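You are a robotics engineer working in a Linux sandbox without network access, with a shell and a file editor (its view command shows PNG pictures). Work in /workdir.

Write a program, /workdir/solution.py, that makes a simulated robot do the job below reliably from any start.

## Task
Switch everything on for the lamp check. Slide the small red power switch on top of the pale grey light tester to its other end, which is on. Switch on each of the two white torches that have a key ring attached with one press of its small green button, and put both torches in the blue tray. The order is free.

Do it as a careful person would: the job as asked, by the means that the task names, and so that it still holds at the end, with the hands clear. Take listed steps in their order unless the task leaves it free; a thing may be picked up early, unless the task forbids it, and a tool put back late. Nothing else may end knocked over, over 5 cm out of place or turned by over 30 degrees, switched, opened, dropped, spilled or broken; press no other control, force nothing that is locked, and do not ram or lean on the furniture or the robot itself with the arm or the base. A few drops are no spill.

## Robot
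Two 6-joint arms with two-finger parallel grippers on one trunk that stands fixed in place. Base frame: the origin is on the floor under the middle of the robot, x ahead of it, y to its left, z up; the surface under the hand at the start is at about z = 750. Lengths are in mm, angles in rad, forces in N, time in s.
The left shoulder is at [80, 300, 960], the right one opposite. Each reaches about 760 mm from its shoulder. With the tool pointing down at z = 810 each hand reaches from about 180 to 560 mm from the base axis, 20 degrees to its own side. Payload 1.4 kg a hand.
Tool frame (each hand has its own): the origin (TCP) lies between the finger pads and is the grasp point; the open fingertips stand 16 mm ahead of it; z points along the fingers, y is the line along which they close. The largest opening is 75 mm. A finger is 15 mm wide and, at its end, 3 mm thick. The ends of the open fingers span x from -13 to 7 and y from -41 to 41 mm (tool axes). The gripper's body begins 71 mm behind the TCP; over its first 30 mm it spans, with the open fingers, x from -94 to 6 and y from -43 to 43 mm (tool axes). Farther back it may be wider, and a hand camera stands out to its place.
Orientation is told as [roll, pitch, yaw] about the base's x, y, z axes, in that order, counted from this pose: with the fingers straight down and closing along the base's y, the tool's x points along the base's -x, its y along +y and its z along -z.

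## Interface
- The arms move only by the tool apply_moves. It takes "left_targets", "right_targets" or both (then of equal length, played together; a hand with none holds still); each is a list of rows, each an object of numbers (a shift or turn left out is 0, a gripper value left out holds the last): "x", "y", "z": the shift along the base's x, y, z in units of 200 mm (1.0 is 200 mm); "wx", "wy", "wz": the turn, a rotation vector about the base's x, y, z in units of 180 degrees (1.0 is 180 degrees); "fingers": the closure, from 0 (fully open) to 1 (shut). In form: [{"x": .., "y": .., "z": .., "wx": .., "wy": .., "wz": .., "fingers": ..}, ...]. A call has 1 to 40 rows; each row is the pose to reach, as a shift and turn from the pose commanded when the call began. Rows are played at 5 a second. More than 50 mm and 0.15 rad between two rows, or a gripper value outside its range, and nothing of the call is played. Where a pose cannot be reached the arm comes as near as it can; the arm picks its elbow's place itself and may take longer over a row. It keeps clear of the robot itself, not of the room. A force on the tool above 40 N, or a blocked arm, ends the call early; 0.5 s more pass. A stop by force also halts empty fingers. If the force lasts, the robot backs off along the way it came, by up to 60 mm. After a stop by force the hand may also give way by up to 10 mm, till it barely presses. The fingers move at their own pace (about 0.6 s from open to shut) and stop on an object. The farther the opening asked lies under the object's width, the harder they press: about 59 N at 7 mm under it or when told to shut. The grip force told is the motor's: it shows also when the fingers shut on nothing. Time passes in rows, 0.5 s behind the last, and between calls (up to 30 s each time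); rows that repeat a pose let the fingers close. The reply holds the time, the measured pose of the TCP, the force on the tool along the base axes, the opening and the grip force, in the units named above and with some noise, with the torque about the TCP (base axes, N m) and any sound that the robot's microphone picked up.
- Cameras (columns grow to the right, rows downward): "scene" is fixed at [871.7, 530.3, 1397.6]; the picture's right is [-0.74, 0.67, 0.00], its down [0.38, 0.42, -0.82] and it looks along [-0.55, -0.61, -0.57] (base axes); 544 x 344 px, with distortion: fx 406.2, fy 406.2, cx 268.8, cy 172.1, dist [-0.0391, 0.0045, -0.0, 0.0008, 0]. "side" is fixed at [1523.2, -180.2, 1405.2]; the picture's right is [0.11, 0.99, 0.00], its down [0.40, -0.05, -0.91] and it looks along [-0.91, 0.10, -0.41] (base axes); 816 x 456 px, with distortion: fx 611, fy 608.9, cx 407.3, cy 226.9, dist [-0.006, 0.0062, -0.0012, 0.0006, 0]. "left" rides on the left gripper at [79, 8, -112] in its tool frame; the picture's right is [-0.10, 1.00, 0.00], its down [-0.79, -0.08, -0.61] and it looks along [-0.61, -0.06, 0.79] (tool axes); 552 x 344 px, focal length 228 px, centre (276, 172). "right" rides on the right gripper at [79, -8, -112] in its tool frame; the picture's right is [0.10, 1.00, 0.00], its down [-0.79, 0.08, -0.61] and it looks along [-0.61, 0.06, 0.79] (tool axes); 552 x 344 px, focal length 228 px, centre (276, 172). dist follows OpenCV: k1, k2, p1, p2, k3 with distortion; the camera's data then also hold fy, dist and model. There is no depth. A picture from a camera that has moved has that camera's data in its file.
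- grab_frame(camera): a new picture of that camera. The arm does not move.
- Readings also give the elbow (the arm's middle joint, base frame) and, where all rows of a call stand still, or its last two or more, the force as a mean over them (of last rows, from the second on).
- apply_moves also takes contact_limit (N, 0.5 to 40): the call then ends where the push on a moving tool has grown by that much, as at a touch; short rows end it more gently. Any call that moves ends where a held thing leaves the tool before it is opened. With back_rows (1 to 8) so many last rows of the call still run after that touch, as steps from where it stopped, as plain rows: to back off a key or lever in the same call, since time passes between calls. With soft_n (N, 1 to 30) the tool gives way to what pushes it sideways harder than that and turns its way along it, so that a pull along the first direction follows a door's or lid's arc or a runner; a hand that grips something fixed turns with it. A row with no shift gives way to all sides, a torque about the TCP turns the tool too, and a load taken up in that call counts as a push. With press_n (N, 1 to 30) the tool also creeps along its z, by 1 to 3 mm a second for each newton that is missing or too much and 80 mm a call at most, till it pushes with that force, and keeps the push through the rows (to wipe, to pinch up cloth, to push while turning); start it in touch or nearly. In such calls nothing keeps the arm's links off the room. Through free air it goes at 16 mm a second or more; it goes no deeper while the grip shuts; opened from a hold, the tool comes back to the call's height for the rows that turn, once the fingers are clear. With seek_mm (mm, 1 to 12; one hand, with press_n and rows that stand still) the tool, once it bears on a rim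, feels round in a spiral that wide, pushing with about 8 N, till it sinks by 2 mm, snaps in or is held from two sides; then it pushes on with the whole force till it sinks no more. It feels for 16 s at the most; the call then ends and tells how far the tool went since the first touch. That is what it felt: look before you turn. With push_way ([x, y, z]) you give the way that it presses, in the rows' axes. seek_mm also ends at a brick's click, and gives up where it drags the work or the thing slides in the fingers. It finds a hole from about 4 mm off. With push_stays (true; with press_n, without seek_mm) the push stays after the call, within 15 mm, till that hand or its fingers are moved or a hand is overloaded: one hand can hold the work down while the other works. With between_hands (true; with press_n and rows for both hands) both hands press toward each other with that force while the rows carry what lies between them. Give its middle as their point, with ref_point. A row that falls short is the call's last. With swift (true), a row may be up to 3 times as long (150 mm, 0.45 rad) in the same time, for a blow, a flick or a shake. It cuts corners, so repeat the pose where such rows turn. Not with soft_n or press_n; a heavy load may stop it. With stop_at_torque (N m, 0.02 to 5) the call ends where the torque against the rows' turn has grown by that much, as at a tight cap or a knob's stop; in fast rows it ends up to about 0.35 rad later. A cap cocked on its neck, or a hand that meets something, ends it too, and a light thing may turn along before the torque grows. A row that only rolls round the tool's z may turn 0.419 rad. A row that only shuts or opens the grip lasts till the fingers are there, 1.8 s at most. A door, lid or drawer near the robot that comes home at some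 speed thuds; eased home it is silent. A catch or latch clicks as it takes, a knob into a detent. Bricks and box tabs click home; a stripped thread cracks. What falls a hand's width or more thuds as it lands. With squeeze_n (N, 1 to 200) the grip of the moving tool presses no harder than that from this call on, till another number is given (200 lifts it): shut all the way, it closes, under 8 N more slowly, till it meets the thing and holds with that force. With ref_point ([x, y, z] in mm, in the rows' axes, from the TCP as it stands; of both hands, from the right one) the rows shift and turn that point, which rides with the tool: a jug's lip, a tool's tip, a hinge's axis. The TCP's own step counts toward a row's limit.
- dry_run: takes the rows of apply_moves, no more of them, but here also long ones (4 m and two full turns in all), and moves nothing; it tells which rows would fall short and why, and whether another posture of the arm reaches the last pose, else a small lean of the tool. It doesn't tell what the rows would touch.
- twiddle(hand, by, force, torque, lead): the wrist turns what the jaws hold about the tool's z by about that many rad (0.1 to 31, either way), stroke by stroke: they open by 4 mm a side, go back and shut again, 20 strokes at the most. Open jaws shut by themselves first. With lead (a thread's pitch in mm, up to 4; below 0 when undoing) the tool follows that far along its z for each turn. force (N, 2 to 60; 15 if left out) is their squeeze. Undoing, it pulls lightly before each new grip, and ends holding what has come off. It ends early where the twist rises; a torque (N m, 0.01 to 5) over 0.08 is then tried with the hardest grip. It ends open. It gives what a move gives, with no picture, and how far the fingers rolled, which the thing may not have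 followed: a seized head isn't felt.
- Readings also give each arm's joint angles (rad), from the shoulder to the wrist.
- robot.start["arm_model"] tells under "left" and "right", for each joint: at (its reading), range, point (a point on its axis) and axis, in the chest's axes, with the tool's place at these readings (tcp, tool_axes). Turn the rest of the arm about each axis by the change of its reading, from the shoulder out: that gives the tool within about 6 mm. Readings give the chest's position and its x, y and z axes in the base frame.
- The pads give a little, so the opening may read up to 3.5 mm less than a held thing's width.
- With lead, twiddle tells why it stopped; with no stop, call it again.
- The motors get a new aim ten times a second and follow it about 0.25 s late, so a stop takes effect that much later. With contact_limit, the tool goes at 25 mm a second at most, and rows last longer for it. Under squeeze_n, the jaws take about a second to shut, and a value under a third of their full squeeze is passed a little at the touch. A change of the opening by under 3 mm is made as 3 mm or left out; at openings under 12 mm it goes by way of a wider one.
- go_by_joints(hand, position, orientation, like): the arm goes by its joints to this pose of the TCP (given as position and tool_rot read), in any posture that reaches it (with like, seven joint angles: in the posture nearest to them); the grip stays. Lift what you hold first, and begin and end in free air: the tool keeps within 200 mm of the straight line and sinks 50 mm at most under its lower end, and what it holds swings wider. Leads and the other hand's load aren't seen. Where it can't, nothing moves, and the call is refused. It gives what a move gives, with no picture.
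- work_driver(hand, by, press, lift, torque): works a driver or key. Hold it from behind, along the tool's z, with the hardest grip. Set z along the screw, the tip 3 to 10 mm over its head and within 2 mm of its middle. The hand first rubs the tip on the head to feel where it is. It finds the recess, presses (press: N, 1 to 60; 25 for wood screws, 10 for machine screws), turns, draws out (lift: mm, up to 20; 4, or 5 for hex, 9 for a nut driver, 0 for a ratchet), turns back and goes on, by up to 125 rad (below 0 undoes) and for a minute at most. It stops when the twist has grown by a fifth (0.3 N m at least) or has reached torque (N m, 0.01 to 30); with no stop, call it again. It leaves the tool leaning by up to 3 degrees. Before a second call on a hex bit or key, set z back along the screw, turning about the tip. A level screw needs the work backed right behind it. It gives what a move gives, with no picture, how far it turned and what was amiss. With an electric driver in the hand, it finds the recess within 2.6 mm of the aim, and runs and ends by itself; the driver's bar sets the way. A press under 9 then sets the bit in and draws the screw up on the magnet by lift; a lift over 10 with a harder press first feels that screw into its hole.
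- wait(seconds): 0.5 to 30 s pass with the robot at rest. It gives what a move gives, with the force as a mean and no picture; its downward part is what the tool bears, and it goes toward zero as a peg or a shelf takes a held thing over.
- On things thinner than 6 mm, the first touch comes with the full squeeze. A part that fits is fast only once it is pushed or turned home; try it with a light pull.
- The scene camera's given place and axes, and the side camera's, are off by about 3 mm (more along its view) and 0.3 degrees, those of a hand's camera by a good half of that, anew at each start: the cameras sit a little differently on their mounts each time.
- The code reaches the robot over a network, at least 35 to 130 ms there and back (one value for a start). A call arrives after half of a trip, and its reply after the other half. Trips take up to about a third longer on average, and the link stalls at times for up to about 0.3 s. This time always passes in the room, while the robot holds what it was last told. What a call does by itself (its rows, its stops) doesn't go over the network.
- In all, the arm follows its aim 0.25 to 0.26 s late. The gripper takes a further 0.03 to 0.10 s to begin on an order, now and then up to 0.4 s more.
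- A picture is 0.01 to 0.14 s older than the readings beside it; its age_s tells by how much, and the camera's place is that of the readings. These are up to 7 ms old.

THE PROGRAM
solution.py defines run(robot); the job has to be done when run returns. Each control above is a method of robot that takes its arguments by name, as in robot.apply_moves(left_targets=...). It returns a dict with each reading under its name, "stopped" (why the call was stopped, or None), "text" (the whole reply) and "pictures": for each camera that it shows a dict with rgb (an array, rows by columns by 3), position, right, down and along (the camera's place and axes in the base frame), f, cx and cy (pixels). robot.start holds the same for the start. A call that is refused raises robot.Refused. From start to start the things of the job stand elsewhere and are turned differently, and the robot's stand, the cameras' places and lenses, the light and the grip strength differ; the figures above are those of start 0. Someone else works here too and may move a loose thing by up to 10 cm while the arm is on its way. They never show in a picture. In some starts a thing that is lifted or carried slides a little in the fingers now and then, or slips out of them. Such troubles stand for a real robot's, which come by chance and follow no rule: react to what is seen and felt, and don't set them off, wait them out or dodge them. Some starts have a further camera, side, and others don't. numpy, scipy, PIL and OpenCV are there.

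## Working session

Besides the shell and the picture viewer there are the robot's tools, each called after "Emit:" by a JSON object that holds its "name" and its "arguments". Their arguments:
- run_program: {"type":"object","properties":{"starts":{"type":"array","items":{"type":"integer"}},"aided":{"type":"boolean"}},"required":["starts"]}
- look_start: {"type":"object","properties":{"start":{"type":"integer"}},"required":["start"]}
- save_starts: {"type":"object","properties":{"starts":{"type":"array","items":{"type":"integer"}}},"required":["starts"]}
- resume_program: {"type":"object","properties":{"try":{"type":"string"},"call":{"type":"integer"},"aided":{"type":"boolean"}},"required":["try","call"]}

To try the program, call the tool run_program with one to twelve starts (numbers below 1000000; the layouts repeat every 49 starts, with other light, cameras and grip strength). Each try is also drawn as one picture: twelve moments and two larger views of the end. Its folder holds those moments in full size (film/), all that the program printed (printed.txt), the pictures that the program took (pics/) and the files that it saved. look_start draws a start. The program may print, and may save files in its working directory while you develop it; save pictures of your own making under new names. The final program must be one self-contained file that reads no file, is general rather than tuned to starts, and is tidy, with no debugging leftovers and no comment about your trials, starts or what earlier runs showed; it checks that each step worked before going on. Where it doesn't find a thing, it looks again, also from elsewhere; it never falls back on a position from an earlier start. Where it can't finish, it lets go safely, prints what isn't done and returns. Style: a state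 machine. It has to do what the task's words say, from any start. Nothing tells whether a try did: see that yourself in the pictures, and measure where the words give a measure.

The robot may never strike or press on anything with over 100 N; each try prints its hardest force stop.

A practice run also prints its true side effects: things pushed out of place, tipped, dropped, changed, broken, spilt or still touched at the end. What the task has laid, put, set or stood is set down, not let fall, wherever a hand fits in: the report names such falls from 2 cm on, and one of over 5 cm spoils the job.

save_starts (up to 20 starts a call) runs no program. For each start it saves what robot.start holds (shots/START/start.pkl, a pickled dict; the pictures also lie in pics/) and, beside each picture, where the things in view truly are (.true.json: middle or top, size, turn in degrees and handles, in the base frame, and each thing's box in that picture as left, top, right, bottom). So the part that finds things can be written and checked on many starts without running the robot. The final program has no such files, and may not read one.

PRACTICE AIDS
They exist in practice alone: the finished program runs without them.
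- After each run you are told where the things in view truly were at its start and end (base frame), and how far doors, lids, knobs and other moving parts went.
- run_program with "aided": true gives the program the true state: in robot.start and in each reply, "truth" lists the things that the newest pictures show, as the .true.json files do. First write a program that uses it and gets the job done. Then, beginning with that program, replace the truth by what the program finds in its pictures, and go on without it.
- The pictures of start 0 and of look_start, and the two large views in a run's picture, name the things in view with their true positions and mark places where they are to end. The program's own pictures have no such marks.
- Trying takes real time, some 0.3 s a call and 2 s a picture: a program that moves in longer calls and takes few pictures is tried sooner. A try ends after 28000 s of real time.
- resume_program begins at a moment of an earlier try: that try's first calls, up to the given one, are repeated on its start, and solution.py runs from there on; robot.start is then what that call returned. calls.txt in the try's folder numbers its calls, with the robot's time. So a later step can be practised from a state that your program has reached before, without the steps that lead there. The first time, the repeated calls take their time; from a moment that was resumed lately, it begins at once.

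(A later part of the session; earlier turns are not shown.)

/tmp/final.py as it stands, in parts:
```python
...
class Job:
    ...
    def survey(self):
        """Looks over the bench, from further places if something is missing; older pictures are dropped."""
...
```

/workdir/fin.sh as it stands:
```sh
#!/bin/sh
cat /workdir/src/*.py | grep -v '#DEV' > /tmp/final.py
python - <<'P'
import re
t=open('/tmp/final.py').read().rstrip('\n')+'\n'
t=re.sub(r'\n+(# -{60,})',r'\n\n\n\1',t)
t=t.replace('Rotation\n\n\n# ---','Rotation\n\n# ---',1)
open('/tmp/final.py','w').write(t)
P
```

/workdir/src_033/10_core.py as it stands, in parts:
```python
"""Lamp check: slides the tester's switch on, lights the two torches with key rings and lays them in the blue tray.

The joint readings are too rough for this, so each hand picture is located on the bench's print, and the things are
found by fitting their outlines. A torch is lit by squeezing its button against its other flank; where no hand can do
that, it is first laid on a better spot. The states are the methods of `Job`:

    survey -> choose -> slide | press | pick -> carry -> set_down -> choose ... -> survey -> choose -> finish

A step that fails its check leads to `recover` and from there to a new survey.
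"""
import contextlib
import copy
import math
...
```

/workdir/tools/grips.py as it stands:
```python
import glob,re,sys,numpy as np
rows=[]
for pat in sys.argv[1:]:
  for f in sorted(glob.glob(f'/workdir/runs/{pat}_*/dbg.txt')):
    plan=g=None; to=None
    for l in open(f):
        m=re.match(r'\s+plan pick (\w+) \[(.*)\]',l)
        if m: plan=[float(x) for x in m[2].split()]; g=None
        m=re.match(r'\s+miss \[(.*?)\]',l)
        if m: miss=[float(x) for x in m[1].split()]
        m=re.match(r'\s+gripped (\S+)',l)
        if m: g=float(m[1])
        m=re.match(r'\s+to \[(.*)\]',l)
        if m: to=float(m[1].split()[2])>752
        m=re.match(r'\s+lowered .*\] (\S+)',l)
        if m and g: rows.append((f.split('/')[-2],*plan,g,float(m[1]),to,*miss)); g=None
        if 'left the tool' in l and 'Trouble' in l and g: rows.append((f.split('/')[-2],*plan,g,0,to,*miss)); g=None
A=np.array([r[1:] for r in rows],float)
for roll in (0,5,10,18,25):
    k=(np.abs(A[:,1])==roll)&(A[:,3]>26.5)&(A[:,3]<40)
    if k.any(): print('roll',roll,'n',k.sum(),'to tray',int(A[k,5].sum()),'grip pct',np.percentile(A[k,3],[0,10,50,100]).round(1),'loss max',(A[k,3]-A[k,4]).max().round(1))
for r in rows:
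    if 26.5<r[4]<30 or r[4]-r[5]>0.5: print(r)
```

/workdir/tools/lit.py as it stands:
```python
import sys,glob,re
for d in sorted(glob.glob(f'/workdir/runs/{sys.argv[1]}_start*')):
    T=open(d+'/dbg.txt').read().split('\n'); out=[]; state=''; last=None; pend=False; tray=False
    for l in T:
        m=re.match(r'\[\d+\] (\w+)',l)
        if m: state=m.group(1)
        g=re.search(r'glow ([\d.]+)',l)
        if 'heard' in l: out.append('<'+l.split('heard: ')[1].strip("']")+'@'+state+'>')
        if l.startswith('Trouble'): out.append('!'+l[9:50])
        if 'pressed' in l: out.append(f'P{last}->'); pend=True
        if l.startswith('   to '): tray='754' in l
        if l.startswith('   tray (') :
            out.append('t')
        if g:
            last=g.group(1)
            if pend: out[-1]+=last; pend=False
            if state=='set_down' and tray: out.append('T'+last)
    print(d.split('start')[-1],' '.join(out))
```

```bash
cd /workdir && cat src/60_arm.py
```

```text
# ---------------------------------------------------------------- the arms

HOVER = 55.0


class Trouble(Exception):
    """A step did not work."""


class Arm:
    """One arm with its camera. Poses given to it and told by it are true poses."""

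    FRICTION = np.array([2.0, 8.0, 3.0, 1.5, 1.5, 3.0]) * 1e-3
    STIFFNESS = np.array([80.0, 80.0, 80.0, 10.0, 10.0, 10.0]) * 1e3
    FLEX = 0.22

    def __init__(self, robot, hand, bench):
        self.robot, self.hand, self.bench = robot, hand, bench
        self.mount = Mount(hand)
        self.reply = robot.start
        self.aim = self.reading()
        self.shift, self.twist = np.zeros(3), np.eye(3)
        self.home = self.reading()
        self.clicks = 0

    def reading(self):
        roll, pitch, yaw = self.reply[self.hand + "_tool_rot"]
        return np.array(self.reply[self.hand + "_position"], float), euler("ZYX", yaw, pitch, roll) @ TOOL_DOWN

    def pose(self):
        p, R = self.reading()
        return p + self.shift, self.twist @ R

    def as_read(self, p, R):
        return np.asarray(p, float) - self.shift, self.twist.T @ R

    def opening(self):
        return self.reply[self.hand + "_width"]

    def view_of(self, picture):
        if self.opening() > FULL_OPENING - 0.5 and len(self.mount.evidence) < 8:
            self.mount.learn(View(picture))
        return self.mount.view(picture, *self.pose(), self.opening())

    def trust(self, view):
        """Takes a located view as the hand's true pose."""
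        (p, R), (read_p, read_R) = self.mount.tool_pose(view), self.reading()
        self.shift, self.twist = p - read_p, R @ read_R.T

    def look(self):
        """A new picture, which also corrects the hand's pose if the bench's print confirms it."""
        view = self.view_of(self.robot.grab_frame(camera=self.hand)["pictures"][self.hand])
        for spread, search in (((6.0, 0.03), 24), ((10.0, 0.08), 48)):
            located = self.bench.locate(view, spread, search)
            # The print repeats, so a match far from where the joints put the hand is a false one.
            if located and norm(self.mount.tool_pose(located)[0] - self.reading()[0]) < 38:
                self.trust(located)
                self.bench.add(located)
                return located
        return view

    def ease(self, p, R):
        """The margin of joints and trunk at poses and on the way down to them, up to a comfortable one."""
        p, R = self.as_read(p, R)
        margins = [joint_margin(self.hand, p, R), joint_margin(self.hand, p + HOVER * UP, R),
                   (trunk_room(p, R) - 20) / 100]
        return np.where(p[..., 1] * SIDE[self.hand] > -150, np.minimum(np.min(margins, 0), 0.3), -1.0)

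    def play(self, aims, opening=None, **options):
        """Plays a list of aims, which are poses as read."""
        while aims:
            p0, R0 = self.aim
            rows = []
            for p, R in aims[:40]:
                turn = to_rotvec(R @ R0.T)
                if rows and norm(turn) > 2.0:
                    break
                row = dict(zip(("x", "y", "z", "wx", "wy", "wz"), np.r_[(p - p0) / 200, turn / math.pi].tolist()))
                if opening is not None:
                    row["fingers"] = float(np.clip(1 - opening / FULL_OPENING, 0, 1))
                rows.append(row)
            self.reply = self.robot.apply_moves(**{self.hand + "_targets": rows}, **options)
            self.clicks += "click" in self.reply["text"]
            if self.reply["stopped"]:
                self.aim = self.reading()
                raise Trouble(f"the {self.hand} arm was stopped: {self.reply['stopped']}")
            if "out of reach" in self.reply["text"]:
                self.aim = self.reading()
                self.stay()
                raise Trouble(f"the {self.hand} arm fell short of a pose")
            self.aim, aims = aims[len(rows) - 1], aims[len(rows):]

    def stay(self):
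        """Commands the present pose outright, so that the aim is known again."""
        position, orientation, like = (self.reply[f"{self.hand}_{name}"]
                                       for name in ("position", "tool_rot", "joint angles"))
        with contextlib.suppress(self.robot.Refused):
            reply = self.robot.go_by_joints(hand=self.hand, position=position, orientation=orientation, like=like)
            self.aim, self.reply = self.reading(), reply

    def rows_through(self, aims, step, hold=2):
        """Short enough steps from the present aim through these ones."""
        rows = [self.aim]
        for p, R in aims:
            p0, R0 = rows[-1]
            turn = to_rotvec(R @ R0.T)
            n = max(1, math.ceil(norm(p - p0) / step), math.ceil(norm(turn) / 0.12))
            rows += [(p0 + (p - p0) * i / n, from_rotvec(turn * i / n) @ R0) for i in range(1, n + 1)]
        return rows[1:] + rows[-1:] * hold

    def within_reach(self, p, R):
        p = p - np.minimum(trunk_room(p, R), 0)[..., None] * heading(0.0)
        return forward(self.hand, np.clip(inverse(self.hand, p, R), JOINT_LOW - 0.06, JOINT_HIGH + 0.03))

    def line(self, p, R, step=15, **options):
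        self.play(self.rows_through([self.within_reach(*self.as_read(p, R))], step), **options)

    def rise(self, height):
        p, R = self.pose()
        self.line(p + height * UP, R)

    def travel(self, p, R, terrain, points, gap, step=35, low=False):
        """Goes to a pose, or as far above it as keeps the points `gap` over the terrain all the way.

        With `low` it goes no higher than that either.
        """
        q0, q1 = inverse(self.hand, *self.aim), inverse(self.hand, *self.as_read(p, R))
        P, A = forward(self.hand, np.linspace(q0, q1, 9))
        turn = norm(to_rotvec(A[1:] @ np.swapaxes(A[:-1], 1, 2))).max()
        count = math.ceil(8 * max(norm(np.diff(P, axis=0)).max() / (0.7 * step), turn / 0.11, 0.1))
        P, A = forward(self.hand, np.linspace(q0, q1, count + 1))
        heights = P[:, 2] + gap - terrain.clearance(P + self.shift, self.twist @ A, points, 18)
        heights = maximum_filter1d(heights if low else np.maximum(heights, P[:, 2]), 3)
        index = np.arange(count + 1)
        P[:, 2] = (heights - 0.6 * step * np.abs(index[:, None] - index)).max(1)
        aims = list(zip(*self.within_reach(P, A)))
        self.play(self.rows_through(aims[:1] + aims, step))

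    def settle(self, p, R, tolerance=0.6, tries=5):
        """Works the joints' friction out of the last millimetres, then lets them rest."""
        goal = self.as_read(p, R)
        wanted = inverse(self.hand, *goal)
        for _ in range(tries):
            now = self.reading()
            if norm(now[0] - goal[0]) < tolerance and norm(to_rotvec(now[1] @ goal[1].T)) < 0.02:
                break
            q, aimed = inverse(self.hand, *now), inverse(self.hand, *self.aim)
            way = np.sign(wanted - q)
            slack = np.maximum(self.FRICTION - (aimed - q) * way, 0) * (np.abs(wanted - q) > 0.0015)
            lead = np.clip(aimed - q + slack * way, -0.03, 0.03)
            self.play(self.rows_through([forward(self.hand, wanted + lead)], 10))
        self.rest()

    def rest(self):
        self.play(self.rows_through([self.reading()], 8, hold=1))

    def bear(self, pose, force):
        """Leads the aim so far that the soft joints, held at this pose as read, press with this force."""
        q = inverse(self.hand, *pose)
        levers = (forward(self.hand, q + 1e-4 * np.eye(6))[0] - forward(self.hand, q)[0]) / 1e-4
        self.play(self.rows_through([forward(self.hand, q + levers @ force / self.STIFFNESS)], 6, hold=1))
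        print('   bear', np.round(force, 1), (self.reading()[0] - pose[0]).round(1), np.degrees(to_rotvec(self.reading()[1] @ pose[1].T)).round(1), 'lead', (self.aim[0] - self.reading()[0]).round(0), self.reply[self.hand + '_ft_force'], self.opening()) #DEV

    def push(self, way, distance, most, weight):
        """Bears down with `weight` and pushes along a level way, by this distance or with up to `most` N."""
        p, R = self.reading()
        self.bear((p, R), -weight * UP)
        start, force, gone = self.reading()[0], 5.0, 0.0
        while gone - self.FLEX * force < distance and force < most:
            self.bear((p + gone * way, R), force * way - weight * UP)
            step = (self.reading()[0] - start) @ way - gone
            gone, force = gone + step, force + 1.5 * (step < 1.5)
            print('   gone', round(gone, 1), round(gone - self.FLEX * force, 1)) #DEV
        for load in (4 * way - weight / 2 * UP, 2.5 * way):
            self.bear((p + (gone - self.FLEX * force / 2) * way, R), load)
        self.rest()

    def grip(self, opening, force=200, hold=3):
        self.play([self.aim] * hold, opening, squeeze_n=force)


def chart_bench(robot, arms, bench):
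    """Starts the bench's map and gives the fixed cameras' views at their refined poses.

    At the start the hands are where they are read, which gives the map its scale and place.
    """
    pictures = robot.start["pictures"]
    fixed = {name: View(pictures[name]) for name in ("scene", "side") if name in pictures}
    rough = BenchMap()
    for i, view in enumerate(fixed.values()):
        rough.add((i and rough.locate(view, (4.0, 0.007), 30)) or view)
    anchors = []
    for arm in arms:
        view = rough.locate(arm.view_of(pictures[arm.hand]), (10.0, 0.08), 48)
        if view:
            anchors.append((arm, view, *arm.mount.tool_pose(view)))
    turn = np.eye(3)
    if len(anchors) == 2:
        seen, read = anchors[0][2] - anchors[1][2], arms[0].reading()[0] - arms[1].reading()[0]
        turn = rot_z(math.atan2(read[1], read[0]) - math.atan2(seen[1], seen[0]))
    for arm, view, p, R in anchors:
        view = view.placed(arm.reading()[0] + turn @ (view.c - p), turn @ view.R)
        arm.trust(view)
        bench.add(view)
    for name, view in fixed.items():
        located = bench.locate(view, (3.0, 0.005), 24)
        print('chart',name,len(anchors),located and ((located.c-view.c).round(1),np.degrees(to_rotvec(located.R@view.R.T)).round(2))) #DEV
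        fixed[name] = located or view
        bench.add(fixed[name])
    return fixed
```

```bash
cd /workdir && python - <<'P'
import sys
sys.path.insert(0,'tools')
t=open('src/10_core.py').read()
a=t[:t.index('import contextlib')]
b='''"""Lamp check: slides the tester's switch on, lights the two torches with key rings and lays them in the blue tray.

The joint readings are too rough for this, so each hand picture is located on the bench's print, and the things are
found by fitting their outlines. A torch is lit by squeezing its button against its other flank; where no hand can do
that, it is first laid on a better spot, and where no hand can take it, it is first nudged into the open. The states
are the methods of `Job`:

    survey -> choose -> slide | press | nudge | pick -> carry -> set_down -> choose ... -> survey -> choose -> finish

A step that fails its check leads to `recover` and from there to a new survey.
"""
'''
open('src/10_core.py','w').write(t.replace(a,b))
P
./mk.sh && echo built && ./fin.sh && awk 'length>120' /tmp/final.py | wc -l
```

```text
built
0
```

Emit:
{"name": "run_program", "arguments": {"starts": [84,85,133,134,100,102,113,122,121]}}

```text
start 84: the program ran to its end; ended at 343 s after 249 calls; force stops 0; side effects: none; picture: runs/037_start84/film.png
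truly, at the start (base frame, mm): tester power slider middle [547.0, 221.0, 817.0], slid to 0.0 (shut 0.0, open 10.0); torch middle [457.0, 0.0, 762.0], turned -179.0 degrees; blue parts tray middle [442.0, -129.0, 770.0], turned -162.0 degrees; torch middle [621.0, 120.0, 762.0], turned -146.0 degrees; light tester middle [490.0, 250.0, 781.0], turned -90.0 degrees; press ram middle [690.0, 470.0, 910.0], slid to -0.0 (shut 0.0, open 52.0); mating upper half middle [674.0, 137.0, 757.0], turned 44.0 degrees; index card middle [610.0, -570.0, 751.0], turned 90.0 degrees; lower shell middle [685.0, 99.0, 757.0], turned 67.0 degrees; hair tie middle [767.0, -362.0, 811.0], turned 90.0 degrees; microfibre cloth middle [398.0, -663.0, 753.0], its own corners [[506.0, -765.0, 753.0], [501.0, -561.0, 753.0], [295.0, -565.0, 753.0], [300.0, -769.0, 754.0]], 100% lying open; tuck box lid middle [770.0, -370.0, 804.0], turned to -0.0 degrees (shut 0.0, open 150.0); tuck box middle [767.0, -370.0, 777.0], turned 90.0 degrees; light module middle [684.0, 39.0, 757.0], turned -131.0 degrees; screw jar middle [560.0, 660.0, 780.0], turned 90.0 degrees; mating upper half middle [749.0, 135.0, 755.0], turned 161.0 degrees
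truly, at the end (base frame, mm): tester power slider middle [557.0, 221.0, 817.0], slid to 10.0 (shut 0.0, open 10.0); torch button middle [437.0, -84.0, 770.0], slid to -0.0 (shut 0.0, open 1.0); torch middle [432.0, -95.0, 767.0], turned 123.0 degrees; blue parts tray middle [442.0, -129.0, 770.0], turned -162.0 degrees; torch middle [474.0, -158.0, 766.0], turned -27.0 degrees; light tester middle [490.0, 250.0, 781.0], turned -90.0 degrees; press ram middle [690.0, 470.0, 910.0], slid to -0.0 (shut 0.0, open 52.0); mating upper half middle [675.0, 137.0, 757.0], turned 45.0 degrees; index card middle [610.0, -570.0, 751.0], turned 90.0 degrees; lower shell middle [685.0, 99.0, 757.0], turned 67.0 degrees; hair tie middle [767.0, -362.0, 811.0], turned 90.0 degrees; microfibre cloth middle [398.0, -663.0, 753.0], its own corners [[506.0, -765.0, 753.0], [501.0, -561.0, 753.0], [295.0, -565.0, 753.0], [300.0, -769.0, 754.0]], 100% lying open; tuck box lid middle [770.0, -370.0, 804.0], turned to -0.0 degrees (shut 0.0, open 150.0); tuck box middle [767.0, -370.0, 777.0], turned 90.0 degrees; light module middle [684.0, 39.0, 757.0], turned -131.0 degrees; mating upper half middle [749.0, 135.0, 755.0], turned 161.0 degrees
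truly, parts that move: tester power slider slides from 0 (shut) to 10 (open) mm: 0 at the start, 0 to 10 on the way, 10 at the end; press ram slides from 0 (shut) to 52 (open) mm: -0 at the start, -0 to -0 on the way, -0 at the end; tuck box lid turns from 0 (shut) to 150 (open) degrees: -0 at the start, -0 to -0 on the way, -0 at the end; torch button slides from 0 (shut) to 1 (open) mm: -0 at the start, -0 to 0.8 on the way, -0 at the end
Done.

start 85: the program ran to its end; ended at 352 s after 254 calls; force stops 0; side effects: none; picture: runs/037_start85/film.png
truly, at the start (base frame, mm): tester power slider middle [547.0, 221.0, 817.0], slid to 0.0 (shut 0.0, open 10.0); torch middle [423.0, 138.0, 762.0], turned -31.0 degrees; blue parts tray middle [387.0, -234.0, 770.0], turned -63.0 degrees; torch middle [573.0, 188.0, 762.0], turned 3.0 degrees; light tester middle [490.0, 250.0, 781.0], turned -90.0 degrees; press ram middle [690.0, 470.0, 910.0], slid to -0.0 (shut 0.0, open 52.0); mating upper half middle [670.0, 138.0, 757.0], turned 41.0 degrees; index card middle [610.0, -570.0, 751.0], turned 90.0 degrees; lower shell middle [685.0, 99.0, 757.0], turned 71.0 degrees; hair tie middle [767.0, -362.0, 811.0], turned 90.0 degrees; microfibre cloth middle [398.0, -663.0, 753.0], its own corners [[506.0, -765.0, 753.0], [501.0, -561.0, 753.0], [295.0, -565.0, 753.0], [300.0, -769.0, 754.0]], 100% lying open; tuck box lid middle [770.0, -370.0, 804.0], turned to -0.0 degrees (shut 0.0, open 150.0); tuck box middle [767.0, -370.0, 777.0], turned 90.0 degrees; screw jar middle [560.0, 660.0, 780.0], turned 90.0 degrees; light module middle [684.0, 39.0, 757.0], turned -131.0 degrees; mating upper half middle [749.0, 135.0, 755.0], turned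 161.0 degrees
truly, at the end (base frame, mm): tester power slider middle [557.0, 221.0, 817.0], slid to 10.0 (shut 0.0, open 10.0); torch middle [418.0, -219.0, 766.0], turned -64.0 degrees; blue parts tray middle [387.0, -234.0, 770.0], turned -63.0 degrees; torch middle [357.0, -252.0, 768.0], turned -77.0 degrees; light tester middle [490.0, 250.0, 781.0], turned -90.0 degrees; mating upper half middle [670.0, 138.0, 757.0], turned 41.0 degrees; lower shell middle [685.0, 99.0, 757.0], turned 71.0 degrees; index card middle [610.0, -570.0, 751.0], turned 90.0 degrees; hair tie middle [767.0, -362.0, 811.0], turned 90.0 degrees; microfibre cloth middle [398.0, -663.0, 753.0], its own corners [[506.0, -765.0, 753.0], [501.0, -561.0, 753.0], [295.0, -565.0, 753.0], [300.0, -769.0, 754.0]], 100% lying open; tuck box lid middle [770.0, -370.0, 804.0], turned to -0.0 degrees (shut 0.0, open 150.0); tuck box middle [767.0, -370.0, 777.0], turned 90.0 degrees; light module middle [684.0, 39.0, 757.0], turned -131.0 degrees; mating upper half middle [749.0, 135.0, 755.0], turned 161.0 degrees; mating upper half middle [730.0, 93.0, 757.0], turned -166.0 degrees; light module middle [681.0, -20.0, 755.0], turned -96.0 degrees
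truly, parts that move: tester power slider slides from 0 (shut) to 10 (open) mm: 0 at the start, 0 to 10 on the way, 10 at the end; press ram slides from 0 (shut) to 52 (open) mm: -0 at the start, -0 to -0 on the way, -0 at the end; tuck box lid turns from 0 (shut) to 150 (open) degrees: -0 at the start, -0 to -0 on the way, -0 at the end; torch button slides from 0 (shut) to 1 (open) mm: -0 at the start, -0 to -0 on the way, -0 at the end
Done.

start 133: the program ran to its end; ended at 457 s after 313 calls; force stops 0; side effects: none; picture: runs/037_start133/film.png
truly, at the start (base frame, mm): tester power slider middle [547.0, 221.0, 817.0], slid to 0.0 (shut 0.0, open 10.0); torch middle [457.0, 0.0, 762.0], turned -179.0 degrees; blue parts tray middle [442.0, -129.0, 770.0], turned -162.0 degrees; torch middle [621.0, 120.0, 762.0], turned -146.0 degrees; light tester middle [490.0, 250.0, 781.0], turned -90.0 degrees; press ram middle [690.0, 470.0, 910.0], slid to -0.0 (shut 0.0, open 52.0); press lever middle [639.0, 512.0, 1002.0], turned to -0.0 degrees (shut 0.0, open 100.0); mating upper half middle [674.0, 137.0, 757.0], turned 44.0 degrees; index card middle [610.0, -570.0, 751.0], turned 90.0 degrees; lower shell middle [685.0, 99.0, 757.0], turned 67.0 degrees; hair tie middle [767.0, -362.0, 811.0], turned 90.0 degrees; microfibre cloth middle [398.0, -663.0, 753.0], its own corners [[506.0, -765.0, 753.0], [501.0, -561.0, 753.0], [295.0, -565.0, 753.0], [300.0, -769.0, 754.0]], 100% lying open; tuck box lid middle [770.0, -370.0, 804.0], turned to -0.0 degrees (shut 0.0, open 150.0); tuck box middle [767.0, -370.0, 777.0], turned 90.0 degrees; light module middle [684.0, 39.0, 757.0], turned -131.0 degrees; mating upper half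 middle [749.0, 135.0, 755.0], turned 161.0 degrees
truly, at the end (base frame, mm): tester power slider middle [557.0, 221.0, 817.0], slid to 10.0 (shut 0.0, open 10.0); torch middle [460.0, -163.0, 767.0], turned -117.0 degrees; blue parts tray middle [442.0, -129.0, 770.0], turned -162.0 degrees; torch middle [433.0, -93.0, 766.0], turned 108.0 degrees; light tester middle [490.0, 250.0, 781.0], turned -90.0 degrees; press ram middle [690.0, 470.0, 910.0], slid to -0.0 (shut 0.0, open 52.0); press lever middle [639.0, 512.0, 1002.0], turned to -0.0 degrees (shut 0.0, open 100.0); mating upper half middle [674.0, 137.0, 757.0], turned 44.0 degrees; lower shell middle [685.0, 99.0, 757.0], turned 67.0 degrees; index card middle [610.0, -570.0, 751.0], turned 90.0 degrees; hair tie middle [767.0, -362.0, 811.0], turned 90.0 degrees; microfibre cloth middle [398.0, -663.0, 753.0], its own corners [[506.0, -765.0, 753.0], [501.0, -561.0, 753.0], [295.0, -565.0, 753.0], [300.0, -769.0, 754.0]], 100% lying open; tuck box lid middle [770.0, -370.0, 804.0], turned to -0.0 degrees (shut 0.0, open 150.0); tuck box middle [767.0, -370.0, 777.0], turned 90.0 degrees; light module middle [684.0, 39.0, 757.0], turned -131.0 degrees; mating upper half middle [749.0, 135.0, 755.0], turned 161.0 degrees
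truly, parts that move: tester power slider slides from 0 (shut) to 10 (open) mm: 0 at the start, 0 to 10 on the way, 10 at the end; press ram slides from 0 (shut) to 52 (open) mm: -0 at the start, -0 to -0 on the way, -0 at the end; press lever turns from 0 (shut) to 100 (open) degrees: -0 at the start, -0 to -0 on the way, -0 at the end; tuck box lid turns from 0 (shut) to 150 (open) degrees: -0 at the start, -0 to -0 on the way, -0 at the end; torch button slides from 0 (shut) to 1 (open) mm: -0 at the start, -0 to 0.4 on the way, -0 at the end; screwdriver direction slider slides from 0 (shut) to 7 (open) mm: 0 at the start, 0 to 0 on the way, 0 at the end
Trouble: the torch is not where it was
Trouble: the torch is not where it was
Done.

start 134: the program ran to its end; ended at 353 s after 256 calls; force stops 0; side effects: none; picture: runs/037_start134/film.png
truly, at the start (base frame, mm): tester power slider middle [547.0, 221.0, 817.0], slid to 0.0 (shut 0.0, open 10.0); torch middle [423.0, 138.0, 762.0], turned -31.0 degrees; blue parts tray middle [387.0, -234.0, 770.0], turned -63.0 degrees; torch middle [573.0, 188.0, 762.0], turned 3.0 degrees; light tester middle [490.0, 250.0, 781.0], turned -90.0 degrees; press ram middle [690.0, 470.0, 910.0], slid to -0.0 (shut 0.0, open 52.0); press lever middle [639.0, 512.0, 1002.0], turned to -0.0 degrees (shut 0.0, open 100.0); mating upper half middle [670.0, 138.0, 757.0], turned 41.0 degrees; index card middle [610.0, -570.0, 751.0], turned 90.0 degrees; lower shell middle [685.0, 99.0, 757.0], turned 71.0 degrees; hair tie middle [767.0, -362.0, 811.0], turned 90.0 degrees; microfibre cloth middle [398.0, -663.0, 753.0], its own corners [[506.0, -765.0, 753.0], [501.0, -561.0, 753.0],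 [295.0, -565.0, 753.0], [300.0, -769.0, 754.0]], 100% lying open; tuck box lid middle [770.0, -370.0, 804.0], turned to -0.0 degrees (shut 0.0, open 150.0); tuck box middle [767.0, -370.0, 777.0], turned 90.0 degrees; screw jar middle [560.0, 660.0, 780.0], turned 90.0 degrees; light module middle [684.0, 39.0, 757.0], turned -131.0 degrees
truly, at the end (base frame, mm): tester power slider middle [557.0, 221.0, 817.0], slid to 10.0 (shut 0.0, open 10.0); torch middle [419.0, -219.0, 766.0], turned -63.0 degrees; blue parts tray middle [387.0, -234.0, 770.0], turned -63.0 degrees; torch middle [354.0, -249.0, 766.0], turned 28.0 degrees; light tester middle [490.0, 250.0, 781.0], turned -90.0 degrees; press ram middle [690.0, 470.0, 910.0], slid to -0.0 (shut 0.0, open 52.0); mating upper half middle [670.0, 138.0, 757.0], turned 41.0 degrees; press lever middle [639.0, 512.0, 1002.0], turned to -0.0 degrees (shut 0.0, open 100.0); index card middle [610.0, -570.0, 751.0], turned 90.0 degrees; lower shell middle [685.0, 99.0, 757.0], turned 71.0 degrees; hair tie middle [767.0, -362.0, 811.0], turned 90.0 degrees; microfibre cloth middle [398.0, -663.0, 753.0], its own corners [[506.0, -765.0, 753.0], [501.0, -561.0, 753.0], [295.0, -565.0, 753.0], [300.0, -769.0, 754.0]], 100% lying open; tuck box lid middle [770.0, -370.0, 804.0], turned to -0.0 degrees (shut 0.0, open 150.0); tuck box middle [767.0, -370.0, 777.0], turned 90.0 degrees; light module middle [684.0, 39.0, 757.0], turned -131.0 degrees; mating upper half middle [749.0, 135.0, 755.0], turned 161.0 degrees
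truly, parts that move: tester power slider slides from 0 (shut) to 10 (open) mm: 0 at the start, 0 to 10 on the way, 10 at the end; press ram slides from 0 (shut) to 52 (open) mm: -0 at the start, -0 to -0 on the way, -0 at the end; press lever turns from 0 (shut) to 100 (open) degrees: -0 at the start, -0 to -0 on the way, -0 at the end; tuck box lid turns from 0 (shut) to 150 (open) degrees: -0 at the start, -0 to -0 on the way, -0 at the end; torch button slides from 0 (shut) to 1 (open) mm: -0 at the start, -0 to -0 on the way, -0 at the end
Done.

start 100: the program ran to its end; ended at 488 s after 342 calls; force stops 0; side effects: none; picture: runs/037_start100/film.png
truly, at the start (base frame, mm): tester power slider middle [547.0, 171.0, 817.0], slid to 0.0 (shut 0.0, open 10.0); torch middle [510.0, -7.0, 762.0], turned -67.0 degrees; blue parts tray middle [498.0, -299.0, 770.0], turned 90.0 degrees; torch middle [651.0, -103.0, 762.0], turned -110.0 degrees; light tester middle [490.0, 200.0, 781.0], turned -90.0 degrees; press lever middle [639.0, 462.0, 1002.0], turned to -0.0 degrees (shut 0.0, open 100.0); press ram middle [690.0, 420.0, 910.0], slid to -0.0 (shut 0.0, open 52.0); screw jar middle [560.0, 610.0, 780.0], turned 90.0 degrees; mating upper half middle [670.0, 88.0, 757.0], turned 41.0 degrees; torch middle [640.0, 570.0, 762.0], turned 159.0 degrees; hair tie middle [767.0, -412.0, 811.0], turned 90.0 degrees; steel parts dish middle [400.0, 670.0, 767.0], turned 90.0 degrees; light module middle [683.0, -70.0, 755.0], turned -92.0 degrees; light module middle [720.0, -109.0, 755.0], turned -80.0 degrees; tuck box lid middle [770.0, -420.0, 804.0], turned to -0.0 degrees (shut 0.0, open 150.0); lower shell middle [685.0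, 49.0, 757.0], turned 71.0 degrees
truly, at the end (base frame, mm): tester power slider middle [557.0, 171.0, 817.0], slid to 9.9 (shut 0.0, open 10.0); torch middle [468.0, -299.0, 766.0], turned 179.0 degrees; blue parts tray middle [503.0, -299.0, 770.0], turned 90.0 degrees; torch middle [540.0, -275.0, 766.0], turned 104.0 degrees; light tester middle [490.0, 200.0, 781.0], turned -90.0 degrees; press lever middle [639.0, 462.0, 1002.0], turned to -0.0 degrees (shut 0.0, open 100.0); press ram middle [690.0, 420.0, 910.0], slid to -0.0 (shut 0.0, open 52.0); screw jar middle [560.0, 610.0, 780.0], turned 90.0 degrees; mating upper half middle [670.0, 88.0, 757.0], turned 41.0 degrees; torch middle [640.0, 570.0, 762.0], turned 159.0 degrees; steel parts dish middle [400.0, 670.0, 767.0], turned 90.0 degrees; hair tie middle [767.0, -412.0, 811.0], turned 90.0 degrees; light module middle [684.0, -69.0, 755.0], turned -90.0 degrees; lower shell middle [685.0, 49.0, 757.0], turned 71.0 degrees; light module middle [720.0, -109.0, 755.0], turned -80.0 degrees; tuck box lid middle [770.0, -420.0, 804.0], turned to -0.0 degrees (shut 0.0, open 150.0)
truly, parts that move: tester power slider slides from 0 (shut) to 10 (open) mm: 0 at the start, 0 to 10 on the way, 9.9 at the end; press lever turns from 0 (shut) to 100 (open) degrees: -0 at the start, -0 to -0 on the way, -0 at the end; press ram slides from 0 (shut) to 52 (open) mm: -0 at the start, -0 to -0 on the way, -0 at the end; tuck box lid turns from 0 (shut) to 150 (open) degrees: -0 at the start, -0 to -0 on the way, -0 at the end; screwdriver direction slider slides from 0 (shut) to 7 (open) mm: 0 at the start, 0 to 0 on the way, 0 at the end; torch button slides from 0 (shut) to 1 (open) mm: -0 at the start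, -0 to -0 on the way, -0 at the end
Trouble: the hand did not get into its place
Done.

start 102: the program ran to its end; ended at 287 s after 213 calls; force stops 0; side effects: none; picture: runs/037_start102/film.png
truly, at the start (base frame, mm): tester power slider middle [497.0, 221.0, 817.0], slid to 0.0 (shut 0.0, open 10.0); torch middle [412.0, 174.0, 762.0], turned -19.0 degrees; blue parts tray middle [329.0, -147.0, 770.0], turned 106.0 degrees; torch middle [540.0, 93.0, 762.0], turned 13.0 degrees; light tester middle [440.0, 250.0, 781.0], turned -90.0 degrees; press ram middle [640.0, 470.0, 910.0], slid to -0.0 (shut 0.0, open 52.0); mating upper half middle [620.0, 138.0, 757.0], turned 41.0 degrees; press lever middle [589.0, 512.0, 1002.0], turned to -0.0 degrees (shut 0.0, open 100.0); lower shell middle [635.0, 99.0, 757.0], turned 71.0 degrees; tuck box lid middle [720.0, -370.0, 804.0], turned to -0.0 degrees (shut 0.0, open 150.0); index card middle [560.0, -570.0, 751.0], turned 90.0 degrees; tuck box middle [717.0, -370.0, 777.0], turned 90.0 degrees; mating upper half middle [699.0, 135.0, 755.0], turned 161.0 degrees; mating upper half middle [680.0, 93.0, 757.0], turned -166.0 degrees; light module middle [634.0, 39.0, 757.0], turned -131.0 degrees; screwdriver direction slider middle [767.0, 269.0, 787.0], slid to 0.0 (shut 0.0, open 7.0)
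truly, at the end (base frame, mm): tester power slider middle [507.0, 221.0, 817.0], slid to 10.0 (shut 0.0, open 10.0); torch middle [294.0, -155.0, 766.0], turned -92.0 degrees; blue parts tray middle [329.0, -147.0, 770.0], turned 106.0 degrees; torch middle [365.0, -139.0, 766.0], turned -15.0 degrees; light tester middle [440.0, 250.0, 781.0], turned -90.0 degrees; press ram middle [640.0, 470.0, 910.0], slid to -0.0 (shut 0.0, open 52.0); mating upper half middle [620.0, 138.0, 757.0], turned 41.0 degrees; press lever middle [589.0, 512.0, 1002.0], turned to -0.0 degrees (shut 0.0, open 100.0); hair tie middle [717.0, -362.0, 811.0], turned 90.0 degrees; lower shell middle [635.0, 99.0, 757.0], turned 71.0 degrees; tuck box lid middle [720.0, -370.0, 804.0], turned to -0.0 degrees (shut 0.0, open 150.0); index card middle [560.0, -570.0, 751.0], turned 90.0 degrees; tuck box middle [717.0, -370.0, 777.0], turned 90.0 degrees; mating upper half middle [699.0, 135.0, 755.0], turned 161.0 degrees; mating upper half middle [680.0, 93.0, 757.0], turned -166.0 degrees; light module middle [634.0, 39.0, 757.0], turned -131.0 degrees
truly, parts that move: tester power slider slides from 0 (shut) to 10 (open) mm: 0 at the start, 0 to 10 on the way, 10 at the end; press ram slides from 0 (shut) to 52 (open) mm: -0 at the start, -0 to -0 on the way, -0 at the end; press lever turns from 0 (shut) to 100 (open) degrees: -0 at the start, -0 to -0 on the way, -0 at the end; tuck box lid turns from 0 (shut) to 150 (open) degrees: -0 at the start, -0 to -0 on the way, -0 at the end; screwdriver direction slider slides from 0 (shut) to 7 (open) mm: 0 at the start, 0 to 0 on the way, 0 at the end
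Done.

start 113: the program ran to its end; ended at 323 s after 239 calls; force stops 0; side effects: none; picture: runs/037_start113/film.png
truly, at the start (base frame, mm): tester power slider middle [497.0, 221.0, 817.0], slid to 0.0 (shut 0.0, open 10.0); torch middle [466.0, 132.0, 762.0], turned -50.0 degrees; blue parts tray middle [368.0, -315.0, 770.0], turned -1.0 degrees; torch middle [459.0, -54.0, 762.0], turned 23.0 degrees; light tester middle [440.0, 250.0, 781.0], turned -90.0 degrees; mating upper half middle [620.0, 138.0, 757.0], turned 41.0 degrees; press lever middle [589.0, 512.0, 1002.0], turned to -0.0 degrees (shut 0.0, open 100.0); hair tie middle [717.0, -362.0, 811.0], turned 90.0 degrees; lower shell middle [635.0, 99.0, 757.0], turned 71.0 degrees; tuck box lid middle [720.0, -370.0, 804.0], turned to -0.0 degrees (shut 0.0, open 150.0); index card middle [560.0, -570.0, 751.0], turned 90.0 degrees; tuck box middle [717.0, -370.0, 777.0], turned 90.0 degrees; mating upper half middle [699.0, 135.0, 755.0], turned 161.0 degrees; mating upper half middle [680.0, 93.0, 757.0], turned -166.0 degrees; light module middle [634.0, 39.0, 757.0], turned -131.0 degrees; light module middle [670.0, -59.0, 755.0], turned -80.0 degrees
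truly, at the end (base frame, mm): tester power slider middle [507.0, 221.0, 817.0], slid to 10.0 (shut 0.0, open 10.0); torch middle [393.0, -279.0, 766.0], turned 88.0 degrees; blue parts tray middle [368.0, -315.0, 770.0], turned -1.0 degrees; torch middle [372.0, -352.0, 767.0], turned -92.0 degrees; light tester middle [440.0, 250.0, 781.0], turned -90.0 degrees; mating upper half middle [620.0, 138.0, 757.0], turned 41.0 degrees; hair tie middle [717.0, -362.0, 811.0], turned 90.0 degrees; lower shell middle [635.0, 99.0, 757.0], turned 71.0 degrees; tuck box lid middle [720.0, -370.0, 804.0], turned to -0.0 degrees (shut 0.0, open 150.0); index card middle [560.0, -570.0, 751.0], turned 90.0 degrees; tuck box middle [717.0, -370.0, 777.0], turned 90.0 degrees; mating upper half middle [699.0, 135.0, 755.0], turned 161.0 degrees; mating upper half middle [680.0, 93.0, 757.0], turned -166.0 degrees; light module middle [634.0, 39.0, 757.0], turned -131.0 degrees; cordless screwdriver middle [769.0, 257.0, 770.0], turned -147.0 degrees; light module middle [670.0, -59.0, 755.0], turned -80.0 degrees
truly, parts that move: tester power slider slides from 0 (shut) to 10 (open) mm: 0 at the start, 0 to 10 on the way, 10 at the end; press lever turns from 0 (shut) to 100 (open) degrees: -0 at the start, -0 to -0 on the way, -0 at the end; tuck box lid turns from 0 (shut) to 150 (open) degrees: -0 at the start, -0 to -0 on the way, -0 at the end; press ram slides from 0 (shut) to 52 (open) mm: -0 at the start, -0 to -0 on the way, -0 at the end; torch button slides from 0 (shut) to 1 (open) mm: -0 at the start, -0 to -0 on the way, -0 at the end
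Done.

start 122: the program ran to its end; ended at 312 s after 215 calls; force stops 0; side effects: none; picture: runs/037_start122/film.png
truly, at the start (base frame, mm): tester power slider middle [547.0, 221.0, 817.0], slid to 0.0 (shut 0.0, open 10.0); torch middle [399.0, 123.0, 762.0], turned -16.0 degrees; blue parts tray middle [463.0, -200.0, 770.0], turned -81.0 degrees; torch middle [594.0, 135.0, 762.0], turned -49.0 degrees; light tester middle [490.0, 250.0, 781.0], turned -90.0 degrees; press ram middle [690.0, 470.0, 910.0], slid to -0.0 (shut 0.0, open 52.0); mating upper half middle [670.0, 138.0, 757.0], turned 41.0 degrees; index card middle [610.0, -570.0, 751.0], turned 90.0 degrees; lower shell middle [685.0, 99.0, 757.0], turned 71.0 degrees; hair tie middle [767.0, -362.0, 811.0], turned 90.0 degrees; microfibre cloth middle [398.0, -663.0, 753.0], its own corners [[506.0, -765.0, 753.0], [501.0, -561.0, 753.0], [295.0, -565.0, 753.0], [300.0, -769.0, 754.0]], 100% lying open; tuck box lid middle [770.0, -370.0, 804.0], turned to -0.0 degrees (shut 0.0, open 150.0); tuck box middle [767.0, -370.0, 777.0], turned 90.0 degrees; light module middle [684.0, 39.0, 757.0], turned -131.0 degrees; mating upper half middle [749.0, 135.0, 755.0], turned 161.0 degrees; screw jar middle [560.0, 660.0, 780.0], turned 90.0 degrees
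truly, at the end (base frame, mm): tester power slider middle [557.0, 221.0, 817.0], slid to 10.0 (shut 0.0, open 10.0); torch middle [501.0, -196.0, 766.0], turned 9.0 degrees; blue parts tray middle [463.0, -200.0, 770.0], turned -81.0 degrees; torch middle [425.0, -225.0, 766.0], turned -68.0 degrees; light tester middle [490.0, 250.0, 781.0], turned -90.0 degrees; press ram middle [690.0, 470.0, 910.0], slid to -0.0 (shut 0.0, open 52.0); mating upper half middle [670.0, 138.0, 757.0], turned 41.0 degrees; index card middle [610.0, -570.0, 751.0], turned 90.0 degrees; lower shell middle [685.0, 99.0, 757.0], turned 71.0 degrees; hair tie middle [767.0, -362.0, 811.0], turned 90.0 degrees; tuck box lid middle [770.0, -370.0, 804.0], turned to -0.0 degrees (shut 0.0, open 150.0); microfibre cloth middle [398.0, -663.0, 753.0], its own corners [[506.0, -765.0, 753.0], [501.0, -561.0, 753.0], [295.0, -565.0, 753.0], [300.0, -769.0, 754.0]], 100% lying open; tuck box middle [767.0, -370.0, 777.0], turned 90.0 degrees; light module middle [684.0, 39.0, 757.0], turned -131.0 degrees; mating upper half middle [749.0, 135.0, 755.0], turned 161.0 degrees; mating upper half middle [730.0, 93.0, 757.0], turned -166.0 degrees
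truly, parts that move: tester power slider slides from 0 (shut) to 10 (open) mm: 0 at the start, 0 to 10 on the way, 10 at the end; press ram slides from 0 (shut) to 52 (open) mm: -0 at the start, -0 to -0 on the way, -0 at the end; tuck box lid turns from 0 (shut) to 150 (open) degrees: -0 at the start, -0 to -0 on the way, -0 at the end
Done.

start 121: the program ran to its end; ended at 305 s after 215 calls; force stops 0; side effects: none; picture: runs/037_start121/film.png
truly, at the start (base frame, mm): tester power slider middle [497.0, 221.0, 817.0], slid to 0.0 (shut 0.0, open 10.0); torch middle [363.0, 41.0, 762.0], turned -111.0 degrees; blue parts tray middle [297.0, -144.0, 770.0], turned 116.0 degrees; torch middle [553.0, 147.0, 763.0], turned 158.0 degrees; light tester middle [440.0, 250.0, 781.0], turned -90.0 degrees; press ram middle [640.0, 470.0, 910.0], slid to -0.0 (shut 0.0, open 52.0); mating upper half middle [620.0, 137.0, 757.0], turned 42.0 degrees; press lever middle [589.0, 512.0, 1002.0], turned to -0.0 degrees (shut 0.0, open 100.0); hair tie middle [717.0, -362.0, 811.0], turned 90.0 degrees; lower shell middle [635.0, 99.0, 757.0], turned 71.0 degrees; tuck box lid middle [720.0, -370.0, 804.0], turned to -0.0 degrees (shut 0.0, open 150.0); index card middle [560.0, -570.0, 751.0], turned 90.0 degrees; tuck box middle [717.0, -370.0, 777.0], turned 90.0 degrees; mating upper half middle [699.0, 135.0, 755.0], turned 161.0 degrees; mating upper half middle [680.0, 93.0, 757.0], turned -166.0 degrees; light module middle [634.0, 39.0, 757.0], turned -131.0 degrees
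truly, at the end (base frame, mm): tester power slider middle [507.0, 221.0, 817.0], slid to 10.0 (shut 0.0, open 10.0); torch button middle [322.0, -143.0, 768.0], slid to -0.0 (shut 0.0, open 1.0); torch middle [328.0, -133.0, 766.0], turned -65.0 degrees; blue parts tray middle [297.0, -144.0, 770.0], turned 116.0 degrees; torch middle [255.0, -139.0, 766.0], turned -169.0 degrees; light tester middle [440.0, 250.0, 781.0], turned -90.0 degrees; press ram middle [640.0, 470.0, 910.0], slid to -0.0 (shut 0.0, open 52.0); mating upper half middle [620.0, 137.0, 757.0], turned 42.0 degrees; press lever middle [589.0, 512.0, 1002.0], turned to -0.0 degrees (shut 0.0, open 100.0); lower shell middle [635.0, 99.0, 757.0], turned 71.0 degrees; hair tie middle [717.0, -362.0, 811.0], turned 90.0 degrees; index card middle [560.0, -570.0, 751.0], turned 90.0 degrees; tuck box lid middle [720.0, -370.0, 804.0], turned to -0.0 degrees (shut 0.0, open 150.0); tuck box middle [717.0, -370.0, 777.0], turned 90.0 degrees; mating upper half middle [699.0, 135.0, 755.0], turned 161.0 degrees; mating upper half middle [680.0, 93.0, 757.0], turned -166.0 degrees
truly, parts that move: tester power slider slides from 0 (shut) to 10 (open) mm: 0 at the start, 0 to 10 on the way, 10 at the end; press ram slides from 0 (shut) to 52 (open) mm: -0 at the start, -0 to -0 on the way, -0 at the end; press lever turns from 0 (shut) to 100 (open) degrees: -0 at the start, -0 to -0 on the way, -0 at the end; tuck box lid turns from 0 (shut) to 150 (open) degrees: -0 at the start, -0 to -0 on the way, -0 at the end; screwdriver direction slider slides from 0 (shut) to 7 (open) mm: 0 at the start, 0 to 0 on the way, 0 at the end; torch button slides from 0 (shut) to 1 (open) mm: -0 at the start, -0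 to -0 on the way, -0 at the end
Done.
```

```bash
cd /workdir && python tools/lit.py 037; python tools/grips.py 037; echo; grep -n -B12 -A6 Trouble runs/037_start133/dbg.txt | cut -c1-190
```

```text
100 <click@press> P1.24->3.02 t T1.24 <click@press> P1.24->2.72 t T1.08 !the hand did not get into its place
102 <click@press> P1.51->3.04 t T1.5 <click@press> P0.98->1.78 t T1.8
113 P1.26->1.25 <click@press> P1.26->2.86 t T1.63 <click@press> P1.12->2.59 t T1.94
121 <click@press> P1.45->2.76 t T2.51 <click@press> P1.22->2.45 t T1.12
122 <click@press> P1.59->3.23 t T1.0 <click@press> P1.37->2.86 t T1.68
133 !the torch is not where it was !the torch is not where it was <click@press> P1.46->2.76 t T1.01 P1.46->2.74 t T1.95
134 <click@press> P1.43->3.04 t T2.03 <click@press> P1.46->3.05 t T1.53
84 <click@press> P1.43->2.63 t T1.19 <click@press> P1.48->2.79 t T2.57
85 <click@press> P1.48->3.02 t T1.91 <click@press> P1.46->2.94 t T1.62
roll 0 n 23 to tray 18 grip pct [30.8 30.8 31.  31.3] loss max 0.6
roll 10 n 3 to tray 0 grip pct [30.4 30.4 30.4 30.6] loss max 0.0
roll 18 n 1 to tray 0 grip pct [29.4 29.4 29.4 29.4] loss max 0.0
roll 25 n 1 to tray 0 grip pct [28.1 28.1 28.1 28.1] loss max 0.5
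('037_start100', 180.0, -25.0, 27.0, 28.1, 27.6, False, 0.1, 0.5, 0.9)
('037_start102', -0.0, 18.0, 10.0, 29.4, 29.4, False, -1.0, -1.3, -0.5)
('037_start133', 90.0, 0.0, 33.0, 65.0, 63.0, False, -1.5, -0.8, -0.6)
('037_start133', 180.0, 0.0, 20.0, 31.0, 30.4, True, -0.8, -0.2, -1.0)

37-   tester [488.6 250.2 750. ] -0.1 0.93 (array([556.4, 221.5, 812. ]), 10.8, 1.0) True 51
38-[88] choose
39-   watch (array([-1., -0.,  0.]), 0.98, 0.91) 0.89
40-   watch (array([-6.,  1.,  0.]), 0.81, 0.76) 0.75
41-   plan pick left [90.  0. 33.] ease 0.3
42-   sight [456.9  -0.4 750. ] -178.8 fit 0.77 contrast 0.69 ring 0.92 slot -0.18 glow 0.94 True 55
43-[94] choose
44-   watch (array([-1., -1.,  0.]), 0.9, 0.86) 0.85
45-   watch (array([-6.,  1.,  0.]), 0.81, 0.76) 0.74
46-   plan pick left [90.  0. 27.] ease 0.3
47-   sight [457.   -3.6 750. ] -177.3 fit 0.7 contrast 0.71 ring 0.9 slot -0.5 glow 0.97 True 59
48-[96] pick
49:Trouble: the torch is not where it was
50-[102] recover
51-[105] survey
52-      cand [620. 121. 750.] -145 0.55 1.0 True
53-      cand [458.  -0. 750.] -180 0.51 0.97 True
54-    [(array([490.4, 251.2, 750. ]), -0.9), (array([ 441.5, -128.8,  750. ]), 108.2), (array([620.4, 120.9, 750. ]), -145.2), (array([457.7,  -0.4, 750. ]), -179.6)] [False, False]
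55-[129] choose
56-   watch (array([-1., -0.,  0.]), 0.99, 0.91) 0.89
57-   watch (array([-6.,  2.,  0.]), 0.84, 0.76) 0.75
58-   plan pick left [90.  0. 33.] ease 0.3
59-   sight [457.   -0.8 750. ] -179.1 fit 0.81 contrast 0.71 ring 0.97 slot -0.25 glow 0.93 True 86
60-[141] choose
61-   watch (array([-2., -1.,  0.]), 0.92, 0.86) 0.85
62-   watch (array([-6.,  1.,  0.]), 0.77, 0.76) 0.74
63-   plan pick left [90.  0. 27.] ease 0.3
64-   sight [457.   -3.6 750. ] -177.3 fit 0.75 contrast 0.72 ring 0.85 slot -0.53 glow 0.97 True 90
65-[144] pick
66:Trouble: the torch is not where it was
67-[148] recover
68-[151] survey
69-      cand [620. 121. 750.] -145 0.55 1.0 True
70-      cand [458.  -0. 750.] -179 0.5 0.97 True
71-    [(array([490.5, 251. , 750. ]), -0.8), (array([ 441.6, -128.7,  750. ]), 108.1), (array([620.4, 120.9, 750. ]), -145.2), (array([457.8,  -0.4, 750. ]), -179.1)] [False, False]
72-[175] choose
```

```bash
cd /workdir && grep -n -B28 -A14 Trouble runs/037_start100/dbg.txt | cut -c1-190
```

```text
137-   lowered [0.2 1.5 1.1] 31.0
138-   sight [ 534.3 -275.5  754. ] 103.9 fit 0.92 contrast 0.81 ring 0.09 slot 0.23 glow 1.08 True 249
139-[359] choose
140-[359] survey
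141-      cand [ 466. -299.  750.] 179 0.57 0.21 True
142-      cand [ 538. -278.  750.] 104 0.49 0.17 True
143-    [(array([489.1, 200.2, 750. ]), -0.4), (array([ 425.8, -698.3,  750. ]), -90.6), (array([ 466.1, -298.7,  750. ]), 179.2), (array([ 538.4, -277.7,  750. ]), 103.8)] [True, True]
144-[385] choose
145-   watch (array([-1., -0.,  0.]), 0.95, 0.92) 0.92
146-   watch None 0.0
147-   plan pick right [180.   0.  20.] ease 0.3
148-   sight [ 467.4 -298.7  750. ] 179.1 fit 0.83 contrast 0.76 ring 0.08 slot 0.25 glow 1.06 True 270
149-[395] pick
150-   sight [ 469.5 -299.   750. ] 178.9 fit 0.86 contrast 0.67 ring 0.05 slot 0.32 glow 1.25 True 275
151-   sight [ 472.9 -298.6  750. ] 179.9 fit 0.67 contrast 0.59 ring 0.19 slot 0.34 glow 1.09 False 282
152-   miss [ 2.3 -0.5  2.6] [ 0.1 -0.2 -0.9]
153-   sight [ 474.4 -298.8  750. ] 179.5 fit 0.7 contrast 0.61 ring 0.22 slot 0.33 glow 1.06 False 289
154-   miss [ 0.3 -0.7  2.3] [ 0.1 -0.2  0.4]
155-   sight [ 475.1 -299.8  750. ] 178.6 fit 0.66 contrast 0.58 ring 0.14 slot 0.33 glow 1.09 False 296
156-   miss [-0.3 -1.2  2.5] [ 0.1 -0.3  1. ]
157-   sight [ 475.4 -298.4  750. ] 179.9 fit 0.67 contrast 0.62 ring 0.17 slot 0.39 glow 1.08 False 303
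158-   miss [-0.8  0.2  2.5] [ 0.1 -0.2 -1.1]
159-   sight [ 475.3 -298.6  750. ] 178.9 fit 0.66 contrast 0.59 ring 0.13 slot 0.35 glow 1.08 False 310
160-   miss [-2.2  0.   2.6] [-0.  -0.3  1. ]
161-   sight [ 475.4 -298.3  750. ] 179.3 fit 0.71 contrast 0.61 ring 0.19 slot 0.38 glow 1.09 False 317
162-   miss [-2.4 -0.1  2.4] [ 0.1 -0.8 -0.6]
163-   sight [ 475.6 -298.5  750. ] 179.2 fit 0.72 contrast 0.58 ring 0.18 slot 0.37 glow 1.08 False 324
164-   miss [-2.6 -0.   2.5] [-0.  -0.5  0.1]
165:Trouble: the hand did not get into its place
166-[454] recover
167-[457] survey
168-      cand [ 472. -302.  750.] 179 0.51 0.35 True
169-      cand [ 544. -278.  750.] 104 0.48 0.34 True
170-    [(array([489.1, 200.6, 750. ]), -0.8), (array([ 503.2, -298.5,  750. ]), -0.1), (array([ 472.3, -301.6,  754. ]), 179.1), (array([ 544.2, -277.8,  754. ]), 103.6)] [True, True]
171-[488] choose
172-[488] finish
173-Done.
```

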